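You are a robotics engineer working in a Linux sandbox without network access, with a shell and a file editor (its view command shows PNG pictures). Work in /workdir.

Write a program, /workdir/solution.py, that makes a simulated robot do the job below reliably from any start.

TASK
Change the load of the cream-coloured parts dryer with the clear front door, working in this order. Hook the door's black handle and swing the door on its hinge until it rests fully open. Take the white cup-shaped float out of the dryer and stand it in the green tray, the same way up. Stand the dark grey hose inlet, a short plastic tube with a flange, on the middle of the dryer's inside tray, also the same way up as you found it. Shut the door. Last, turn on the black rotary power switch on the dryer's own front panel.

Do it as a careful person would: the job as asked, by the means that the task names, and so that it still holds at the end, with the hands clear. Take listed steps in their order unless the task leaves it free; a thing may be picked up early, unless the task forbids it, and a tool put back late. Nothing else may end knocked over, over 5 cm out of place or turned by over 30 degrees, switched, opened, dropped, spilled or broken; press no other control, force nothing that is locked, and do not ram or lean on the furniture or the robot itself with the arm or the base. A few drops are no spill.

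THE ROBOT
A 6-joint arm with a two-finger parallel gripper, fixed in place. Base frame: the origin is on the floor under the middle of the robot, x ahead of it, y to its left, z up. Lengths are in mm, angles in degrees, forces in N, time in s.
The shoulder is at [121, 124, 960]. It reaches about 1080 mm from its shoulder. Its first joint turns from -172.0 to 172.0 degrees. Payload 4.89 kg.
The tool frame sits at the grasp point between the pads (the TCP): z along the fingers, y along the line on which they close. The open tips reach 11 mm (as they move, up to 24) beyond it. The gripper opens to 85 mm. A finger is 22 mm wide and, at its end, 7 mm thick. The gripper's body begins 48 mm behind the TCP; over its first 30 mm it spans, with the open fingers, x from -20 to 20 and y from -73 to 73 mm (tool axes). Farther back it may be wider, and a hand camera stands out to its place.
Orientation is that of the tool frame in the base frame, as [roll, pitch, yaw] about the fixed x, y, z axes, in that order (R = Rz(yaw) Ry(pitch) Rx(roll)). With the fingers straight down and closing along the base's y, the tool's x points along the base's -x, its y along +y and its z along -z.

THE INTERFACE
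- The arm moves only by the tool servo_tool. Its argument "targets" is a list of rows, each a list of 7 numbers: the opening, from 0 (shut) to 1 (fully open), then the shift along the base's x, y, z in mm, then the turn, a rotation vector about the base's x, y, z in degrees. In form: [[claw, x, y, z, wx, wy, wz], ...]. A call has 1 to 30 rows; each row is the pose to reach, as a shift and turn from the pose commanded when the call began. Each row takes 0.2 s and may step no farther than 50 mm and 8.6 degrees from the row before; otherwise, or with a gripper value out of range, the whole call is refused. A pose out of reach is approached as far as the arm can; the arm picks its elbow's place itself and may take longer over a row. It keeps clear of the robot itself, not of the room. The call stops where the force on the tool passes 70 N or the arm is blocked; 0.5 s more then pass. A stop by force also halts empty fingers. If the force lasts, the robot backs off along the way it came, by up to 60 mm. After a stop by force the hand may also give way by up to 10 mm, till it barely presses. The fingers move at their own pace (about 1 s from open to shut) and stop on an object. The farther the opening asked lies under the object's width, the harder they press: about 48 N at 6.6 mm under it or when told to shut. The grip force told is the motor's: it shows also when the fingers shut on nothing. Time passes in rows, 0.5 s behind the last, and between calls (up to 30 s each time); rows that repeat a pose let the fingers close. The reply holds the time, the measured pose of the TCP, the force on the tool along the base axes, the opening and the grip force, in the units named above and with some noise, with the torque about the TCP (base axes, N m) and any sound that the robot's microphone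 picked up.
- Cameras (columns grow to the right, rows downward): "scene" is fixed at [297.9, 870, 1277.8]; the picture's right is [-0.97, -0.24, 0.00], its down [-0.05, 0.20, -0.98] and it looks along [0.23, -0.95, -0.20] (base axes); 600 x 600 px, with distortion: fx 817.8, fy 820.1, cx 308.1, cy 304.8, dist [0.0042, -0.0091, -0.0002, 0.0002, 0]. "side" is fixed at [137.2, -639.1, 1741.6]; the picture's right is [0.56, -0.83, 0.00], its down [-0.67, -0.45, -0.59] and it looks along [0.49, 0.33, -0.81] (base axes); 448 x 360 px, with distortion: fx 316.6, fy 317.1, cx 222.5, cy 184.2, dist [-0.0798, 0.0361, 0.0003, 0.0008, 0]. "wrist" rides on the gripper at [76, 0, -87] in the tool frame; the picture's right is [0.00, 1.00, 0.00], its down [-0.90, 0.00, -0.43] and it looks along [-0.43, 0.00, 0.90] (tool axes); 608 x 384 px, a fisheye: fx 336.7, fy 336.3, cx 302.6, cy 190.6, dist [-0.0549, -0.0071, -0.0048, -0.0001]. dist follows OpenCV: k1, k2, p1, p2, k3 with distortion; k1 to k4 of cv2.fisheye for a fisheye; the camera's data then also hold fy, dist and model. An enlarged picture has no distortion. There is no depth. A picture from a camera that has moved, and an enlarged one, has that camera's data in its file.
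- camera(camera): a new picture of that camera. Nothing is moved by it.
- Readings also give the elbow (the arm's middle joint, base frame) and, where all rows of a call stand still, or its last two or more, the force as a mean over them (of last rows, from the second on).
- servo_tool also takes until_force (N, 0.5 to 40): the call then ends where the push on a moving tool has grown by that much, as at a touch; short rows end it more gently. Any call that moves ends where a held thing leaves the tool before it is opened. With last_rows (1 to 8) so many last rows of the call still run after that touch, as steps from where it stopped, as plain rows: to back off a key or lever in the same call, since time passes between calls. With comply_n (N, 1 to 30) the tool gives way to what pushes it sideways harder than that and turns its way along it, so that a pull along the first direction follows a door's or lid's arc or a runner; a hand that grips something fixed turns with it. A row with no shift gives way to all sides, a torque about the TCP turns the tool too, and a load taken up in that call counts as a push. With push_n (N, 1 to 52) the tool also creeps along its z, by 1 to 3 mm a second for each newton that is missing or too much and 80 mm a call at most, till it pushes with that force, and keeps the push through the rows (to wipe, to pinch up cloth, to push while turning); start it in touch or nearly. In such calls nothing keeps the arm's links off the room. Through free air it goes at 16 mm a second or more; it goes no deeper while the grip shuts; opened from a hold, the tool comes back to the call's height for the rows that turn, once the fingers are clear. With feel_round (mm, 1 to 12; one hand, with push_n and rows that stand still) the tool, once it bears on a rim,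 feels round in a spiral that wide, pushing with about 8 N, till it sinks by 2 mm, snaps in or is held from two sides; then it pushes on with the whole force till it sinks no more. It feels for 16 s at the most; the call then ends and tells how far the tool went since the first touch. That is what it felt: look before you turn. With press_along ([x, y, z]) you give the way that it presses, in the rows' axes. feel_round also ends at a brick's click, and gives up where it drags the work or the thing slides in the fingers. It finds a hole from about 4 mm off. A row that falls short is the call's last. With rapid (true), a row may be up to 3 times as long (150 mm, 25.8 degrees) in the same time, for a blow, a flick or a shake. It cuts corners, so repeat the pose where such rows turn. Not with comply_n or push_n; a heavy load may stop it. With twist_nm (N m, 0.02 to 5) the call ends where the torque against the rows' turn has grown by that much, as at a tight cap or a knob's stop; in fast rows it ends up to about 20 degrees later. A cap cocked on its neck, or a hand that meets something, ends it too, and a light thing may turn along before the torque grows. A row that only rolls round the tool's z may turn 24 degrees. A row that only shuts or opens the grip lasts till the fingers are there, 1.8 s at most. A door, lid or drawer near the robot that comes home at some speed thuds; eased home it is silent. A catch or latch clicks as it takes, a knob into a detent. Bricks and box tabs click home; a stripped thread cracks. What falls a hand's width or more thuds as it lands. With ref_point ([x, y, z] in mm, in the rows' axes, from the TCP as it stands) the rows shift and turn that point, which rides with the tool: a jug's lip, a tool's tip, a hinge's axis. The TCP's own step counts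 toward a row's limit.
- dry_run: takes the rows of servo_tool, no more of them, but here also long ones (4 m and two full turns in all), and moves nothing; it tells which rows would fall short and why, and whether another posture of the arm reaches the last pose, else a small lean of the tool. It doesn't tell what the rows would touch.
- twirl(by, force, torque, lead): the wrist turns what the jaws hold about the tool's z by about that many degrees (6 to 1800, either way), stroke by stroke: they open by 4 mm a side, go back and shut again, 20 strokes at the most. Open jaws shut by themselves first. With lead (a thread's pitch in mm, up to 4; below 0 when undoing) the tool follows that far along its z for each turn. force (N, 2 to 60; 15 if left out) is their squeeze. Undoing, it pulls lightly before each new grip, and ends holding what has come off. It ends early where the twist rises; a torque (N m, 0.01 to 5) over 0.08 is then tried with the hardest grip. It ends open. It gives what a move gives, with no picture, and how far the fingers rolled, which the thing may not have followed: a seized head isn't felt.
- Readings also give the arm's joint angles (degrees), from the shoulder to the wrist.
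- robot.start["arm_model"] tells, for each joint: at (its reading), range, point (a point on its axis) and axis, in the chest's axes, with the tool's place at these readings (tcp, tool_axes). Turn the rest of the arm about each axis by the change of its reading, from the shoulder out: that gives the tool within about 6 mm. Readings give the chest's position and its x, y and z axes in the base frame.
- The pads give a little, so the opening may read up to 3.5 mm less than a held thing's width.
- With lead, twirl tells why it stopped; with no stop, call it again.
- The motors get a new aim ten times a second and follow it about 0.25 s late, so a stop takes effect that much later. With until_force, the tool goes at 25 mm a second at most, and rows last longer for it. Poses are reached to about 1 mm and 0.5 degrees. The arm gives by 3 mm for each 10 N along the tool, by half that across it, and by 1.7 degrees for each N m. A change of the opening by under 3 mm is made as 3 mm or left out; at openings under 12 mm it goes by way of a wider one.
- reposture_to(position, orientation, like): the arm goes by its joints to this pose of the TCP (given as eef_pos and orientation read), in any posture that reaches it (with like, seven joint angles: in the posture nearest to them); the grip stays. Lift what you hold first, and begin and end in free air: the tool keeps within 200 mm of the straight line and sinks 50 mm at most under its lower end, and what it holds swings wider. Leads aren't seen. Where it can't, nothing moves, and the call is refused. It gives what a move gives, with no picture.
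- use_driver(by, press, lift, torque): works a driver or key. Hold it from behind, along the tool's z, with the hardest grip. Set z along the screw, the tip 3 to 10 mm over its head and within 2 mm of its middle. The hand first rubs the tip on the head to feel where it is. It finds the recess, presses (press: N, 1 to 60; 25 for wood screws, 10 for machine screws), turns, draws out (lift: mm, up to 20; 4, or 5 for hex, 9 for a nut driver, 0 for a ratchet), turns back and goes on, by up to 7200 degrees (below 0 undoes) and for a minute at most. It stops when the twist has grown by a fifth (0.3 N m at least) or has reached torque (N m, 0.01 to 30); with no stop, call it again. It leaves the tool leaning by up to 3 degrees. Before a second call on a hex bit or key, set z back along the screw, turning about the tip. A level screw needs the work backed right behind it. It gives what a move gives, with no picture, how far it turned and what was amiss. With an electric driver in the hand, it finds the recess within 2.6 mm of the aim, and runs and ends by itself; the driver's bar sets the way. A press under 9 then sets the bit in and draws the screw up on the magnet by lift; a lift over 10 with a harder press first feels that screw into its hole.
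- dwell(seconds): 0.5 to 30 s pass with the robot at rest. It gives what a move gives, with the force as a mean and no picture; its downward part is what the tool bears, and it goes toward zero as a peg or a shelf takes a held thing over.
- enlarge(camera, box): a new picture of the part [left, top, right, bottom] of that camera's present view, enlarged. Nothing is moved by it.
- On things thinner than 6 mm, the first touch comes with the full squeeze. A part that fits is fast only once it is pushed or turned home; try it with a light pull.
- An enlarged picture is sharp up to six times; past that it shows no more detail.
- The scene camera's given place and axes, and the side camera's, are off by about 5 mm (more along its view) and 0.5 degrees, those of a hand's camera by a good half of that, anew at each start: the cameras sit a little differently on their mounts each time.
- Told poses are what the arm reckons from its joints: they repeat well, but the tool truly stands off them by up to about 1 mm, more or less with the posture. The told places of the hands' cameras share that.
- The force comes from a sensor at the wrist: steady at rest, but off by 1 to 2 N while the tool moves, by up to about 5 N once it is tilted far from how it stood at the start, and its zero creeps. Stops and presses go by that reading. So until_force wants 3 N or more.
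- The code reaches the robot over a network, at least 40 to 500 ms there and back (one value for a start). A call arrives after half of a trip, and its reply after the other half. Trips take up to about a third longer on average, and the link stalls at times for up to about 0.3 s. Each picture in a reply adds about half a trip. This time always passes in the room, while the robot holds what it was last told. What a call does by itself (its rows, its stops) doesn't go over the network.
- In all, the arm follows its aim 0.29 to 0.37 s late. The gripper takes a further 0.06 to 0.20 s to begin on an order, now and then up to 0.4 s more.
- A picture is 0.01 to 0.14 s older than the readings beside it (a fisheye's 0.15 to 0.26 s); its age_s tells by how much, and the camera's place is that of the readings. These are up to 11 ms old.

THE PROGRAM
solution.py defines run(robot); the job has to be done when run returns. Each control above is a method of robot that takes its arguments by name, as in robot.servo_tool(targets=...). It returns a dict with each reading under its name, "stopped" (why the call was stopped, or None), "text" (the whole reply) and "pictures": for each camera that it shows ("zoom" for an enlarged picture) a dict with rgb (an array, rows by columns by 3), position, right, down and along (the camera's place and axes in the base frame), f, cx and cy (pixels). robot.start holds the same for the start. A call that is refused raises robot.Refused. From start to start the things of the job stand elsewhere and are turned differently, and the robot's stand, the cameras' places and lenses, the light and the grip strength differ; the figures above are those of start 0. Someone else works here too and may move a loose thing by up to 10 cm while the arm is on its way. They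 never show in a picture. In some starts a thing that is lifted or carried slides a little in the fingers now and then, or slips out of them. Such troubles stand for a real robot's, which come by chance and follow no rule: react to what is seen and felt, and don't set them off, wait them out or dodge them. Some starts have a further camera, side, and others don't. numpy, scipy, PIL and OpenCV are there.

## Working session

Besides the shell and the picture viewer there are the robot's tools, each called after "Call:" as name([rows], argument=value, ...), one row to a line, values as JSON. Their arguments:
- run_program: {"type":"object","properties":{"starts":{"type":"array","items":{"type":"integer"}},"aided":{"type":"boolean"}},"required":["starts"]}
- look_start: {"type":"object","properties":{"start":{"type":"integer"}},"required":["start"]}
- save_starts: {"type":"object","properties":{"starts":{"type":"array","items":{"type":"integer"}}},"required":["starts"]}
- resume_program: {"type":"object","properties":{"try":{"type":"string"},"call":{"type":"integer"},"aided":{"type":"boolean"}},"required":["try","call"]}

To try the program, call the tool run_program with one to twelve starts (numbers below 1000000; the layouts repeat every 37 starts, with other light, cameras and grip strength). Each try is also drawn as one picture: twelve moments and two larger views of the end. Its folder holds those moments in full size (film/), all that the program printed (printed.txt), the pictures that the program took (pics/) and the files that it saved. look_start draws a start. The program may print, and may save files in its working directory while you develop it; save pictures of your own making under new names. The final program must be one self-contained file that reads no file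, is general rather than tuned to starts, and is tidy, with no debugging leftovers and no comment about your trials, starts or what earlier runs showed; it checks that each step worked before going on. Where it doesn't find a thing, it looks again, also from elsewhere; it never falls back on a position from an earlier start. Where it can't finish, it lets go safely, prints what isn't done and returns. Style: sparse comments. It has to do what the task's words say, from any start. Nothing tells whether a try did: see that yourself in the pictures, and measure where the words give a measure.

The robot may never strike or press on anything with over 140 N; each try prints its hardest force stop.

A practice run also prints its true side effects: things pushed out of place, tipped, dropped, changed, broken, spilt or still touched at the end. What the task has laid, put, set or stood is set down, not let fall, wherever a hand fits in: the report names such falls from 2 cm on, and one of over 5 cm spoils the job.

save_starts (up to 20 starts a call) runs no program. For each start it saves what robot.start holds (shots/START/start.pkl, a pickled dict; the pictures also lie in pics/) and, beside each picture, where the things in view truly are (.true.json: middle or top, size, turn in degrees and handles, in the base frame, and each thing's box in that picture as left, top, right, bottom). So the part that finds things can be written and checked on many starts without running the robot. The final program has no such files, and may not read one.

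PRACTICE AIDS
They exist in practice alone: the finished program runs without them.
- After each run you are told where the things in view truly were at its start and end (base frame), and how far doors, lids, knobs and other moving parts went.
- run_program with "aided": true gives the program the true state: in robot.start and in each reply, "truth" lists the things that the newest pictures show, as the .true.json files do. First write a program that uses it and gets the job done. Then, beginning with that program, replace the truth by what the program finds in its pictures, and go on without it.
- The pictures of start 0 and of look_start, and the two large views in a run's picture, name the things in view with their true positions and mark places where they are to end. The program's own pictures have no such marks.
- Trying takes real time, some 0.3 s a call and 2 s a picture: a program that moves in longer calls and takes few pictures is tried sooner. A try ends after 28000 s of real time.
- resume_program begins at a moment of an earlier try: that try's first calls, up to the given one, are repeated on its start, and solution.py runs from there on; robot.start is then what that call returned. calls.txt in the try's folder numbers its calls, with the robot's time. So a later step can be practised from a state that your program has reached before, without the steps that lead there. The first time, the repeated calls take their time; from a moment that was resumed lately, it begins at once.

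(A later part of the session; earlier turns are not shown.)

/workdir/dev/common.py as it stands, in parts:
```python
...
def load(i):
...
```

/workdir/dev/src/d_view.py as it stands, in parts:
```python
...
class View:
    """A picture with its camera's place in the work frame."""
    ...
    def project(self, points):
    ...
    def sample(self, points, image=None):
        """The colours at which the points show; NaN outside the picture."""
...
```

Call:
run_program(starts=[32,17], aided=true)

```text
start 32: the program crashed; ended at 33 s after 27 calls; force stops 1, the hardest at 98 N; side effects: dryer door is still touched; picture: runs/004_start32/film.png
truly, at the start (base frame, mm): parts dryer door middle [720.0, -55.0, 968.0], turned to 0.0 degrees (shut 0.0, open 110.0); unwelded float middle [844.0, -59.0, 888.0], turned -109.0 degrees; washing bench good tray top [482.0, -578.0, 808.0], turned 77.0 degrees; hose inlet middle [438.0, -775.0, 821.0], turned 177.0 degrees; parts dryer tray top [820.0, -50.0, 862.0], turned -90.0 degrees; parts dryer power switch middle [716.0, -236.0, 936.0], turned to 0.0 degrees (shut 0.0, open 90.0); ultrasonic bath start button middle [721.0, 208.0, 864.0], slid to -0.0 (shut 0.0, open 4.0); ultrasonic bath power switch middle [716.0, 284.0, 864.0], turned to -0.0 degrees (shut 0.0, open 90.0); oily fan shell middle [490.0, 344.0, 809.0], turned -88.0 degrees; oily fan shell middle [490.0, 449.0, 809.0], turned -88.0 degrees; washing bench left drawer middle [607.0, 270.0, 672.0], slid to 0.0 (shut 0.0, open 360.0)
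truly, at the end (base frame, mm): parts dryer door middle [631.0, -29.0, 968.0], turned to 37.3 degrees (shut 0.0, open 110.0); unwelded float middle [844.0, -59.0, 888.0], turned -109.0 degrees; washing bench good tray top [482.0, -578.0, 808.0], turned 77.0 degrees; hose inlet middle [438.0, -775.0, 821.0], turned 177.0 degrees; parts dryer tray top [820.0, -50.0, 862.0], turned -90.0 degrees; parts dryer power switch middle [716.0, -236.0, 936.0], turned to 0.0 degrees (shut 0.0, open 90.0); wet washed fan shell middle [490.0, -253.0, 809.0], turned -88.0 degrees; parts dryer start button middle [720.0, -312.0, 936.0], slid to -0.0 (shut 0.0, open 4.0); wet washed fan shell middle [490.0, -358.0, 809.0], turned -88.0 degrees; ultrasonic bath start button middle [721.0, 208.0, 864.0], slid to -0.0 (shut 0.0, open 4.0); ultrasonic bath power switch middle [716.0, 284.0, 864.0], turned to -0.0 degrees (shut 0.0, open 90.0); parts dryer fan middle [985.0, -50.0, 970.0], turned to 0.0 degrees (shut 0.0, open 360.0)
truly, parts that move: parts dryer door turns from 0 (shut) to 110 (open) degrees: 0 at the start, 0 to 57.7 on the way, 37.3 at the end; parts dryer power switch turns from 0 (shut) to 90 (open) degrees: 0 at the start, 0 to 0 on the way, 0 at the end; ultrasonic bath start button slides from 0 (shut) to 4 (open) mm: -0 at the start, -0 to -0 on the way, -0 at the end; ultrasonic bath power switch turns from 0 (shut) to 90 (open) degrees: -0 at the start, -0 to -0 on the way, -0 at the end; washing bench left drawer slides from 0 (shut) to 360 (open) mm: 0 at the start, 0 to 0 on the way, 0 at the end; parts dryer start button slides from 0 (shut) to 4 (open) mm: -0 at the start, -0 to -0 on the way, -0 at the end; parts dryer fan turns from 0 (shut) to 360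 (open) degrees: 0 at the start, 0 to 0 on the way, 0 at the end
t's body; short by 3.0 mm and 1.0 degrees)"}
#19 servo 30  t 26.9 [ 112.3 -251.8  971.7] F [ 0.2  0.4 -0.8] M [0.08, 0.02, 0.06] w 15.2 0.2 q [-43, -25, 159, 172, 59, -33]  {'out of reach, approached as far as the arm can': "row 1 (row 1: the arm would meet the robot's body; short by 3.0 mm and 1.0 degrees)"}
#20 camera {'camera': 'scene'}
door 57.7
#21 camera {'camera': 'wrist'}
#22 servo 30  t 28.2 [ 112.3 -251.8  971.7] F [ 0.2  0.2 -0.3] M [0.06, 0.02, 0.06] w 15.2 0.0 q [-43, -25, 159, 172, 59, -33]  {'out of reach, approached as far as the arm can': "row 1 (row 1: the arm would meet the robot's body; short by 3.0 mm and 1.0 degrees)"}
#23 servo 3  t 29.9 [ 112.3 -251.8  971.7] F [ 0.1  0.4 -0.3] M [0.01, 0.02, 0.05] w 28.5 0.1 q [-43, -25, 159, 172, 59, -33]  
#24 servo 30  t 30.8 [ 112.3 -251.8  971.7] F [ 0.2  0.4 -0.6] M [0.06, 0.03, 0.05] w 28.5 0.0 q [-43, -25, 159, 172, 59, -33]  {'out of reach, approached as far as the arm can': "row 1 (row 1: the arm would meet the robot's body; short by 8.0 mm and 1.0 degrees)"}
#25 camera {'camera': 'scene'}
door 57.7
#26 camera {'camera': 'wrist'}
#27 servo 4  t 32.9 [ 161.1 -166.2  992.8] F [ 3.7 -3.3  1.5] M [0.07, 0.03, -0.02] w 86.5 2.5 q [-39, -6, 146, 184, 61, -24] stopped in row 4: the force on the tool passed its limit at 98 N (the readings are from after the stop); the commanded pose is now the measured one {'stops so far': '1, the hardest at 98 N', 'stopped in row 4': 'the force on the tool passed its limit at 98 N (the readings are from after the stop); the commanded pose is now the measured one'}
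Traceback (most recent call last):
  File "solution.py", line 427, in run
    arm.travel((np.array([150,-130,1000.]),aim(90,40,180)),obst(110))
    ~~~~~~~~~~^^^^^^^^^^^^^^^^^^^^^^^^^^^^^^^^^^^^^^^^^^^^^^^^^^^^^^^
  File "solution.py", line 309, in travel
    self.move(rows[1:] + [goal], step=45, sweep=8.4)
    ~~~~~~~~~^^^^^^^^^^^^^^^^^^^^^^^^^^^^^^^^^^^^^^^
  File "solution.py", line 260, in move
    raise Failed(f"the arm was stopped on its way ({self.reply['stopped'] or 'out of reach'})")
<run_path>.Failed: the arm was stopped on its way (stopped in row 4: the force on the tool passed its limit at 98 N (the readings are from after the stop); the commanded pose is now the measured one)

start 17: the program ran to its end; ended at 60 s after 36 calls; force stops 0; side effects: none; picture: runs/004_start17/film.png
truly, at the start (base frame, mm): parts dryer door middle [789.0, -300.0, 968.0], turned to 0.0 degrees (shut 0.0, open 110.0); unwelded float middle [892.0, -366.0, 888.0], turned -134.0 degrees; washing bench good tray top [410.0, -478.0, 808.0], turned 151.0 degrees; hose inlet middle [242.0, -550.0, 821.0], turned 135.0 degrees; parts dryer tray top [863.0, -368.0, 862.0], turned -135.0 degrees; parts dryer power switch middle [658.0, -425.0, 936.0], turned to 0.0 degrees (shut 0.0, open 90.0); wet washed fan shell middle [503.0, -261.0, 809.0], turned -133.0 degrees; wet washed fan shell middle [576.0, -187.0, 809.0], turned -133.0 degrees; parts dryer start button middle [608.0, -482.0, 936.0], slid to -0.0 (shut 0.0, open 4.0); washing bench good tray middle [410.0, -478.0, 825.0], turned 151.0 degrees
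truly, at the end (base frame, mm): parts dryer door middle [820.0, -65.0, 967.0], turned to 110.0 degrees (shut 0.0, open 110.0); unwelded float middle [892.0, -366.0, 888.0], turned -134.0 degrees; washing bench good tray top [410.0, -478.0, 808.0], turned 151.0 degrees; hose inlet middle [242.0, -550.0, 821.0], turned 135.0 degrees; parts dryer tray top [863.0, -368.0, 862.0], turned -135.0 degrees; parts dryer power switch middle [658.0, -425.0, 936.0], turned to 0.0 degrees (shut 0.0, open 90.0); wet washed fan shell middle [576.0, -187.0, 809.0], turned -133.0 degrees; parts dryer start button middle [608.0, -482.0, 936.0], slid to -0.0 (shut 0.0, open 4.0); ultrasonic bath start button middle [975.0, -114.0, 864.0], slid to -0.0 (shut 0.0, open 4.0); wet washed fan shell middle [503.0, -261.0, 809.0], turned -133.0 degrees; parts dryer fan middle [979.0, -484.0, 970.0], turned to 0.0 degrees (shut 0.0, open 360.0); ultrasonic bath power switch middle [1025.0, -58.0, 864.0], turned to -0.0 degrees (shut 0.0, open 90.0); washing bench left drawer middle [939.0, 9.0, 672.0], slid to 0.0 (shut 0.0, open 360.0); washing bench good tray middle [410.0, -478.0, 825.0], turned 151.0 degrees; oily fan shell middle [908.0, 144.0, 809.0], turned -133.0 degrees
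truly, parts that move: parts dryer door turns from 0 (shut) to 110 (open) degrees: 0 at the start, 0 to 110 on the way, 110 at the end; parts dryer power switch turns from 0 (shut) to 90 (open) degrees: 0 at the start, 0 to 0 on the way, 0 at the end; parts dryer start button slides from 0 (shut) to 4 (open) mm: -0 at the start, -0 to -0 on the way, -0 at the end; parts dryer fan turns from 0 (shut) to 360 (open) degrees: 0 at the start, 0 to 0 on the way, 0 at the end; ultrasonic bath start button slides from 0 (shut) to 4 (open) mm: -0 at the start, -0 to -0 on the way, -0 at the end; ultrasonic bath power switch turns from 0 (shut) to 90 (open) degrees: -0 at the start, -0 to -0 on the way, -0 at the end; washing bench left drawer slides from 0 (shut) to 360 (open) mm: 0 at the start, 0 to 0 on the way, 0 at the end
2, -0.02, -0.01] w 15.1 0.0 q [-56, 23, 110, 161, 47, -52]  
#9 servo 6  t 15.6 [269.5 -61.9 972.2] F [-0.6  0.1  0. ] M [-0.01, -0.03, -0.04] w 15.5 0.1 q [-56, 22, 112, 164, 48, -50]  
#10 servo 7  t 17.9 [265.8 -75.7 972.3] F [-0.5  0.4 -0. ] M [-0.04, 0.01, 0.03] w 15.5 0.2 q [-55, 21, 115, 168, 50, -46]  
#11 camera {'camera': 'scene'}
door 7.5
#12 servo 9  t 20.9 [ 185.3 -205.3  972.9] F [0.2 1.1 0.3] M [-0.13, 0.06, 0.09] w 15.5 0.0 q [-33, 11, 133, 192, 85, -4]  
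#13 servo 9  t 23.6 [  34.2 -273.9  972.4] F [-0.4  2.6  0.8] M [-0.33, 0.05, -0.12] w 15.5 0.3 q [-1, 20, 113, 161, 129, 50]  
#14 servo 9  t 26.5 [-106.9 -254.4  972.9] F [0.4 3.1 0.8] M [-0.4, 0.16, -0.21] w 15.5 0.0 q [8, 40, 70, 104, 135, 98]  
#15 camera {'camera': 'scene'}
door 104.6
#16 servo 7  t 29.1 [-120.5 -248.3  972.2] F [-0.   2.5  0.8] M [-0.31, 0.11, -0.21] w 15.5 0.0 q [8, 43, 64, 98, 135, 102]  
#17 servo 6  t 31.2 [-129.2 -244.3  972.6] F [0.2 2.6 0.8] M [-0.32, 0.18, -0.18] w 15.5 0.1 q [8, 45, 59, 94, 134, 105]  
#18 servo 4  t 32.9 [-131.6 -242.5  972.7] F [ 7.8 -3.2  1.7] M [-0.45, -0.05, -0.27] w 16.9 4.9 q [8, 46, 57, 91, 134, 107]  
#19 servo 4  t 35.1 [-131.6 -241.9  972.6] F [ 21.  -10.8   3.3] M [-0.35, -0.01, -0.27] w 18.0 12.4 q [8, 47, 55, 89, 134, 108]  
#20 camera {'camera': 'scene'}
door 110.0
#21 camera {'camera': 'wrist'}
#22 servo 6  t 38.6 [-129.1 -244.4  972.8] F [-0.3  3.   0.9] M [-0.38, 0.13, -0.23] w 15.1 0.0 q [8, 45, 59, 94, 134, 105]  
#23 servo 3  t 40.3 [-129.1 -244.4  972.8] F [-0.3  3.2  1. ] M [-0.37, 0.12, -0.24] w 28.1 0.1 q [8, 45, 59, 94, 134, 105]  
#24 servo 8  t 42.7 [-174.2 -284.3  972.1] F [-0.2  2.9  1.3] M [-0.39, 0.13, -0.25] w 28.1 0.0 q [12, 49, 51, 86, 133, 111]  
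#25 camera {'camera': 'scene'}
door 110.0
#26 camera {'camera': 'wrist'}
#27 servo 21  t 48.8 [ 150.5 -129.8  999.4] F [-0.5  1.9  1. ] M [-0.28, 0.04, -0.04] w 85.0 0.1 q [-24, 20, 116, 184, 106, 14]  
#28 camera {'camera': 'wrist'}
#29 enlarge {'camera': 'wrist', 'box': [138, 49, 472, 384]}
#30 servo 30  t 56.5 [140.1 -45.2 923.7] F [-0.5  1.8  0.9] M [-0.24, 0.01, -0.04] w 85.0 0.1 q [-26, 36, 105, 192, 105, -165]  
#31 servo 1  t 57.6 [139.9 -43.7 923.1] F [-0.1  1.9  0.9] M [-0.25, 0.07, 0.02] w 85.0 0.1 q [-26, 37, 105, 192, 105, -168]  
#32 camera {'camera': 'wrist'}
#33 enlarge {'camera': 'wrist', 'box': [164, 0, 443, 278]}
#34 camera {'camera': 'scene'}
#35 enlarge {'camera': 'scene', 'box': [96, 217, 365, 486]}
#36 camera {'camera': 'scene'}
door 110.0
```

```bash
cd /workdir; ls runs; cat runs/*_start32/printed.txt | cut -c1-250
```

```text
003_start34
004_start17
004_start32
#1 servo 14  t 3.7 [323.4 -73.4 972.2] F [-2.2  2.4  1.5] M [-0.3, -0.3, 0.09] w 28.5 0.0 q [-52, 22, 97, 100, 43, -115]  
#2 camera {'camera': 'wrist'}
#3 servo 13 {'until_force': 6} t 7.2 [273.1 -38.4 972.1] F [-1.8  2.8  1.1] M [-0.32, -0.21, 0.15] w 28.5 0.1 q [-46, 22, 99, 109, 41, -106]  
#4 camera {'camera': 'wrist'}
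#5 servo 3  t 9.0 [273.1 -38.5 972.1] F [-1.9  2.8  1.2] M [-0.33, -0.23, 0.14] w 15.2 0.0 q [-46, 22, 99, 109, 41, -106]  
#6 servo 4  t 10.5 [272.8 -41.4 971.4] F [-1.2 11.8  1.6] M [-0.22, -0.3, 0.08] w 16.4 3.9 q [-46, 22, 100, 110, 41, -106]  
#7 servo 4  t 12.0 [272.  -42.5 971.6] F [ 0.4 25.2  0.6] M [-0.15, -0.24, 0.14] w 17.7 9.8 q [-46, 21, 101, 111, 41, -105]  
#8 servo 4  t 13.5 [271.5 -43.2 971.3] F [ 4.8 38.2 -0.5] M [-0.16, -0.23, 0.09] w 19.2 16.3 q [-47, 21, 102, 112, 40, -104]  
#9 servo 6  t 15.4 [269.2 -62.  971. ] F [-1.9  2.9  1.2] M [-0.34, -0.2, 0.15] w 15.2 0.1 q [-48, 18, 106, 114, 41, -103]  
#10 servo 7  t 17.5 [265.7 -76.6 971.3] F [-1.6  2.8  1. ] M [-0.32, -0.17, 0.11] w 15.5 0.2 q [-49, 16, 110, 118, 40, -100]  
#11 camera {'camera': 'scene'}
door 7.6
#12 servo 9  t 20.3 [ 184.6 -205.4  971.3] F [-0.7  1.6  0.5] M [-0.16, -0.05, 0.0] w 15.2 0.0 q [-54, -12, 147, 155, 45, -63]  
#13 servo 9  t 22.0 [ 113.7 -252.   971.8] F [ 0.3  0.8 -0.2] M [-0.03, 0.04, 0.04] w 15.5 0.4 q [-44, -25, 159, 172, 59, -34]  {'out of reach, approached as far as the arm can': "row 5 (row 5: the arm would meet the robot's body; short by 8.0 mm and
#14 servo 12  t 22.9 [ 113.8 -251.9  971.7] F [0.3 0.9 0. ] M [-0.06, 0.05, 0.05] w 15.2 0.1 q [-44, -25, 159, 171, 58, -34]  {'out of reach, approached as far as the arm can': "row 1 (row 1: the arm would meet the robot's body; short by 25.0 mm and 
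#15 camera {'camera': 'scene'}
door 57.3
#16 servo 30  t 24.2 [ 112.2 -251.8  971.6] F [ 0.4  0.4 -0.2] M [0.02, 0.05, 0.08] w 15.2 0.2 q [-43, -25, 159, 172, 59, -33]  {'out of reach, approached as far as the arm can': "row 2 (row 2: the arm would meet the robot's body; short by 4.0 mm and
#17 servo 30  t 25.1 [ 112.3 -251.8  971.7] F [ 0.2  0.5 -0.3] M [0.02, 0.04, 0.05] w 15.2 0.1 q [-43, -25, 159, 172, 59, -33]  {'out of reach, approached as far as the arm can': "row 1 (row 1: the arm would meet the robot's body; short by 3.0 mm and
#18 servo 30  t 26.0 [ 112.3 -251.8  971.7] F [ 0.2  0.6 -0.4] M [0.03, 0.03, 0.05] w 15.2 0.1 q [-43, -25, 159, 172, 59, -33]  {'out of reach, approached as far as the arm can': "row 1 (row 1: the arm would meet the robot's body; short by 3.0 mm and
#19 servo 30  t 26.9 [ 112.3 -251.8  971.7] F [ 0.2  0.4 -0.8] M [0.08, 0.02, 0.06] w 15.2 0.2 q [-43, -25, 159, 172, 59, -33]  {'out of reach, approached as far as the arm can': "row 1 (row 1: the arm would meet the robot's body; short by 3.0 mm and
#20 camera {'camera': 'scene'}
door 57.7
#21 camera {'camera': 'wrist'}
#22 servo 30  t 28.2 [ 112.3 -251.8  971.7] F [ 0.2  0.2 -0.3] M [0.06, 0.02, 0.06] w 15.2 0.0 q [-43, -25, 159, 172, 59, -33]  {'out of reach, approached as far as the arm can': "row 1 (row 1: the arm would meet the robot's body; short by 3.0 mm and
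#23 servo 3  t 29.9 [ 112.3 -251.8  971.7] F [ 0.1  0.4 -0.3] M [0.01, 0.02, 0.05] w 28.5 0.1 q [-43, -25, 159, 172, 59, -33]  
#24 servo 30  t 30.8 [ 112.3 -251.8  971.7] F [ 0.2  0.4 -0.6] M [0.06, 0.03, 0.05] w 28.5 0.0 q [-43, -25, 159, 172, 59, -33]  {'out of reach, approached as far as the arm can': "row 1 (row 1: the arm would meet the robot's body; short by 8.0 mm and
#25 camera {'camera': 'scene'}
door 57.7
#26 camera {'camera': 'wrist'}
#27 servo 4  t 32.9 [ 161.1 -166.2  992.8] F [ 3.7 -3.3  1.5] M [0.07, 0.03, -0.02] w 86.5 2.5 q [-39, -6, 146, 184, 61, -24] stopped in row 4: the force on the tool passed its limit at 98 N (the readings are from after the stop); the commanded pose 
Traceback (most recent call last):
  File "solution.py", line 427, in run
    arm.travel((np.array([150,-130,1000.]),aim(90,40,180)),obst(110))
    ~~~~~~~~~~^^^^^^^^^^^^^^^^^^^^^^^^^^^^^^^^^^^^^^^^^^^^^^^^^^^^^^^
  File "solution.py", line 309, in travel
    self.move(rows[1:] + [goal], step=45, sweep=8.4)
    ~~~~~~~~~^^^^^^^^^^^^^^^^^^^^^^^^^^^^^^^^^^^^^^^
  File "solution.py", line 260, in move
    raise Failed(f"the arm was stopped on its way ({self.reply['stopped'] or 'out of reach'})")
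<run_path>.Failed: the arm was stopped on its way (stopped in row 4: the force on the tool passed its limit at 98 N (the readings are from after the stop); the commanded pose is now the measured one)
```

```bash
cd /workdir/dev; head -9 ../runs/004_start17/printed.txt | cut -c1-200; cat > rect.py <<'E'
import pickle,glob,sys
for f in sorted(glob.glob('/workdir/dev/src/*.py')): exec(compile(open(f).read(),f,'exec'))
np.set_printoptions(suppress=True,precision=1,linewidth=200)
def raw(f):
    P=pickle.load(open(f,'rb'))
    if P['rgb'].ndim<3: P['rgb']=cv2.imdecode(P['rgb'],1)
    return P
def ld(f,frame=None):
    P=raw(f);v=View(P,*(frame or P['frame']));v.P=P;return v
def bgr(v,gain=1): return (255*(np.clip(v.image if hasattr(v,'image') else np.nan_to_num(v),0,255)[:,:,::-1]/255.)**(1/gain)).astype('u1').copy()
def rect(v,o,a,b,ra,rb,k=3,grid=20,gain=1):
    A,B=np.meshgrid(np.arange(ra[0],ra[1],1/k),np.arange(rb[1],rb[0],-1/k))
    im=bgr(v.sample(o+A[...,None]*a+B[...,None]*b),gain)
    if grid:
        ov=im.copy()
        for g in range(int(np.ceil(ra[0]/grid))*grid,int(ra[1]),grid):
            x=int(round((g-ra[0])*k));cv2.line(ov,(x,0),(x,im.shape[0]),(0,255,255),1)
            for i in(im,ov):cv2.putText(i,str(g),(x+1,12),0,0.4,(0,0,255),1)
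        for g in range(int(np.ceil(rb[0]/grid))*grid,int(rb[1]),grid):
            y=int(round((rb[1]-g)*k));cv2.line(ov,(0,y),(im.shape[1],y),(0,255,255),1)
            for i in(im,ov):cv2.putText(i,str(g),(1,y-2),0,0.4,(0,0,255),1)
        im=cv2.addWeighted(im,.75,ov,.25,0)
    return im
def hs(ims):
    H=max(i.shape[0] for i in ims);return np.hstack([np.pad(i,((0,H-i.shape[0]),(0,4),(0,0))) for i in ims])
def vs(ims):
    W=max(i.shape[1] for i in ims);return np.vstack([np.pad(i,((0,4),(0,W-i.shape[1]),(0,0))) for i in ims])
def grid_(ims,c): return vs([hs(ims[j:j+c]) for j in range(0,len(ims),c)])
def label(im,t): cv2.putText(im,str(t),(3,14),0,0.45,(0,255,255),1);return im
def dots(im,v,pts,col=(0,0,255),k=1):
    for p in v.project(np.reshape(pts,(-1,3))): cv2.circle(im,tuple(int(round(a*16)) for a in (p+.5)*k-.5),8,col,-1,cv2.LINE_AA,4)
    return im
E
cat > mm.py <<'E'
from rect import *
out,cols,h=sys.argv[1],int(sys.argv[2]),int(sys.argv[3])
ims=[]
for f in sys.argv[4:]:
    im=raw(f)['rgb'][:,:,::-1].copy() if f.endswith('pkl') else cv2.imread(f)
    k=h/im.shape[0];im=cv2.resize(im,None,fx=k,fy=k,interpolation=cv2.INTER_AREA if k<1 else cv2.INTER_CUBIC)
    ims.append(label(im,'/'.join(f.split('/')[-3:]).replace('runs/','').replace('pics/','')[:-4]))
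cv2.imwrite(out,grid_(ims,cols))
E
R=../runs/004_start17; python3 mm.py v.jpg 3 480 $R/p004* $R/p029* $R/p026* $R/p032* $R/p033* $R/p035*
```

```text
#1 servo 8  t 2.4 [323.  -73.1 971.7] F [-0.5 -0.4  0.1] M [0.01, -0.01, -0.05] w 28.4 0.1 q [-62, 20, 113, 153, 43, -63]  
#2 camera {'camera': 'wrist'}
#3 servo 13 {'until_force': 6} t 6.2 [273.4 -39.  971.6] F [-0.1  0.1 -0.3] M [0.01, 0.05, 0.02] w 28.4 0.0 q [-56, 25, 107, 158, 46, -55]  
#4 camera {'camera': 'wrist'}
#5 servo 3  t 8.5 [273.5 -39.  971.9] F [-0.3 -0.2 -0.3] M [0.04, 0.01, -0.05] w 15.5 0.1 q [-56, 25, 107, 158, 46, -55]  
#6 servo 4  t 10.1 [273.8 -41.4 972. ] F [0.  4.6 0.1] M [0.1, -0.11, -0.08] w 15.8 2.3 q [-56, 25, 108, 158, 46, -55]  
#7 servo 4  t 11.8 [273.2 -43.1 972.1] F [ 1.8 17.  -1.8] M [0.19, -0.02, -0.04] w 17.6 7.7 q [-56, 24, 108, 160, 46, -53]  
#8 servo 4  t 13.5 [271.2 -52.3 972.1] F [ 0.1  1.3 -0.1] M [-0.02, -0.02, -0.01] w 15.1 0.0 q [-56, 23, 110, 161, 47, -52]  
#9 servo 6  t 15.6 [269.5 -61.9 972.2] F [-0.6  0.1  0. ] M [-0.01, -0.03, -0.04] w 15.5 0.1 q [-56, 22, 112, 164, 48, -50]  
```

View /workdir/dev/v.jpg

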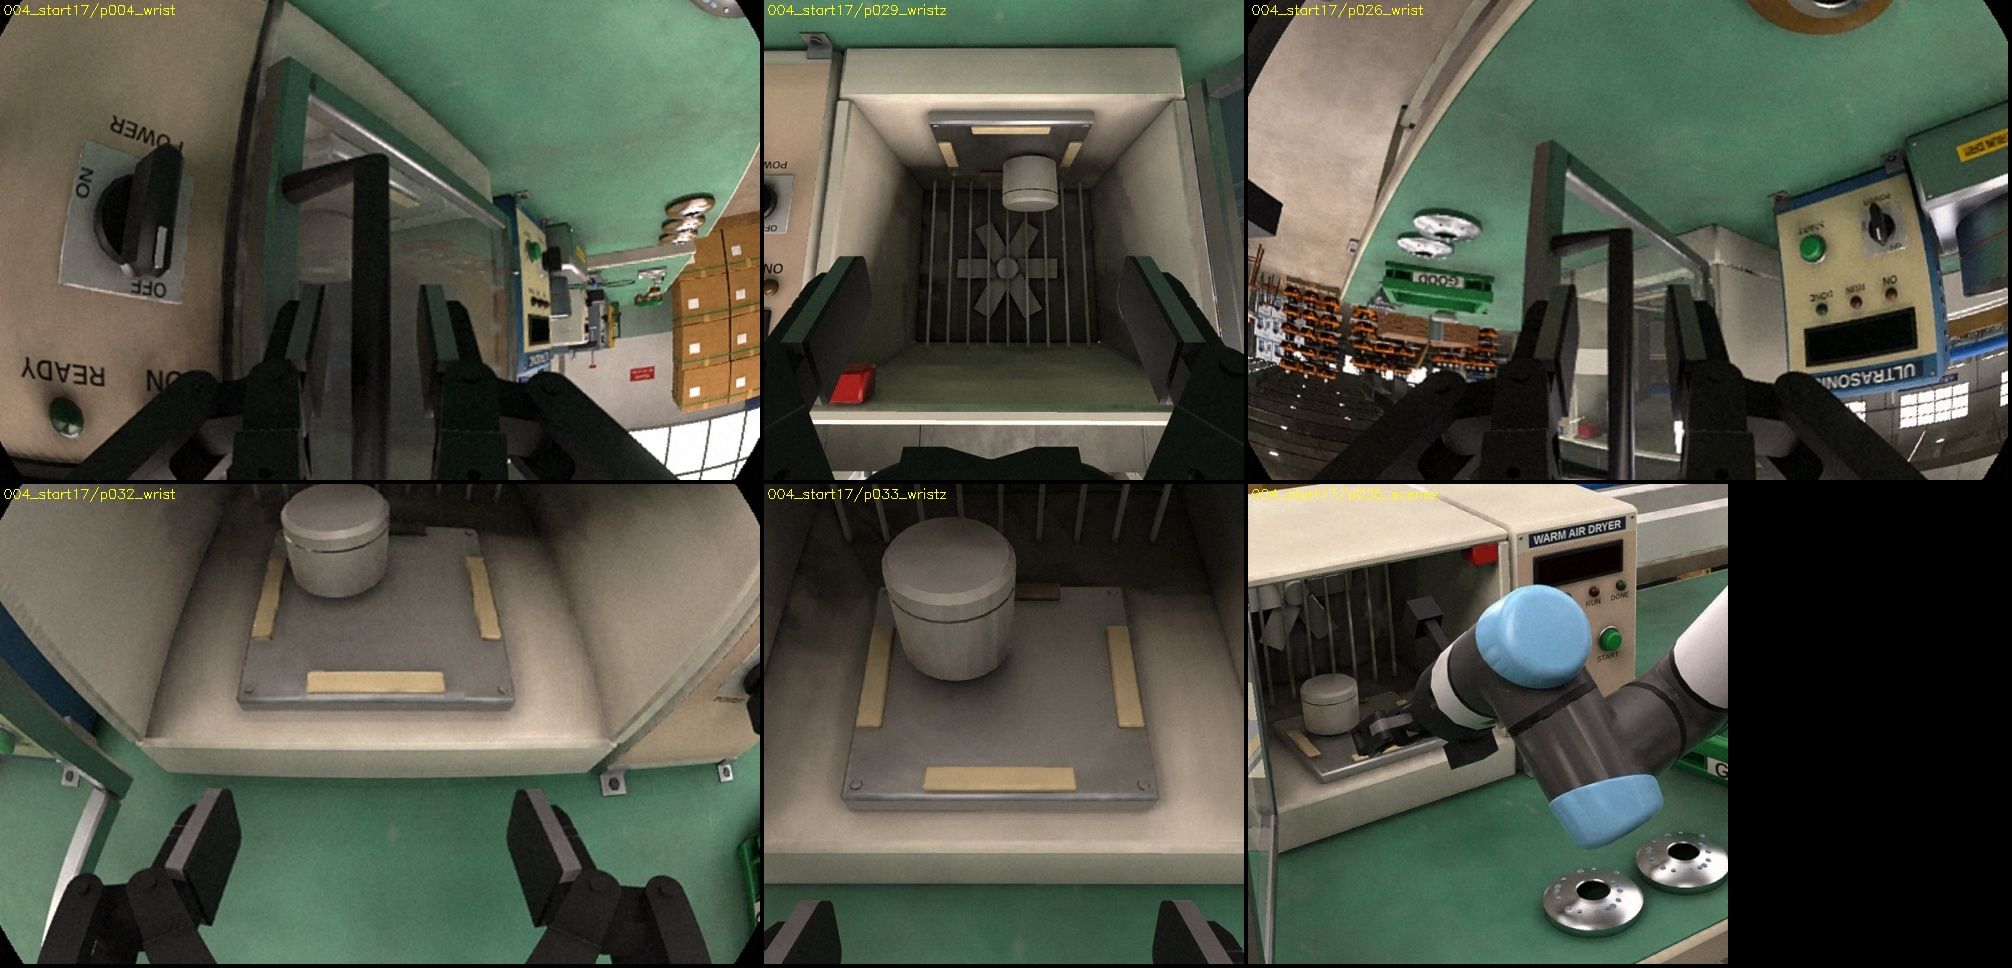

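```bash
cd /workdir/dev; cat > t.py <<'E'
from rect import *
R='../runs/004_start17/'
v=ld(R+'p029_wristz.pkl')
a=rect(v,14*Y,X,Z,(-20,310),(790,1100),2.8,gain=1.2)
v=ld(R+'p033_wristz.pkl')
b=rect(v,862*Z,X,Y,(60,220),(0,200),3.2,gain=1.4)
c=rect(v,914*Z,X,Y,(80,160),(50,170),6,10,gain=1.4)
print(v.position)
cv2.imwrite('v.jpg',hs([a,b,c]))
E
python3 t.py
```

```text
[ 139.5  -65.3 1035.2]
```

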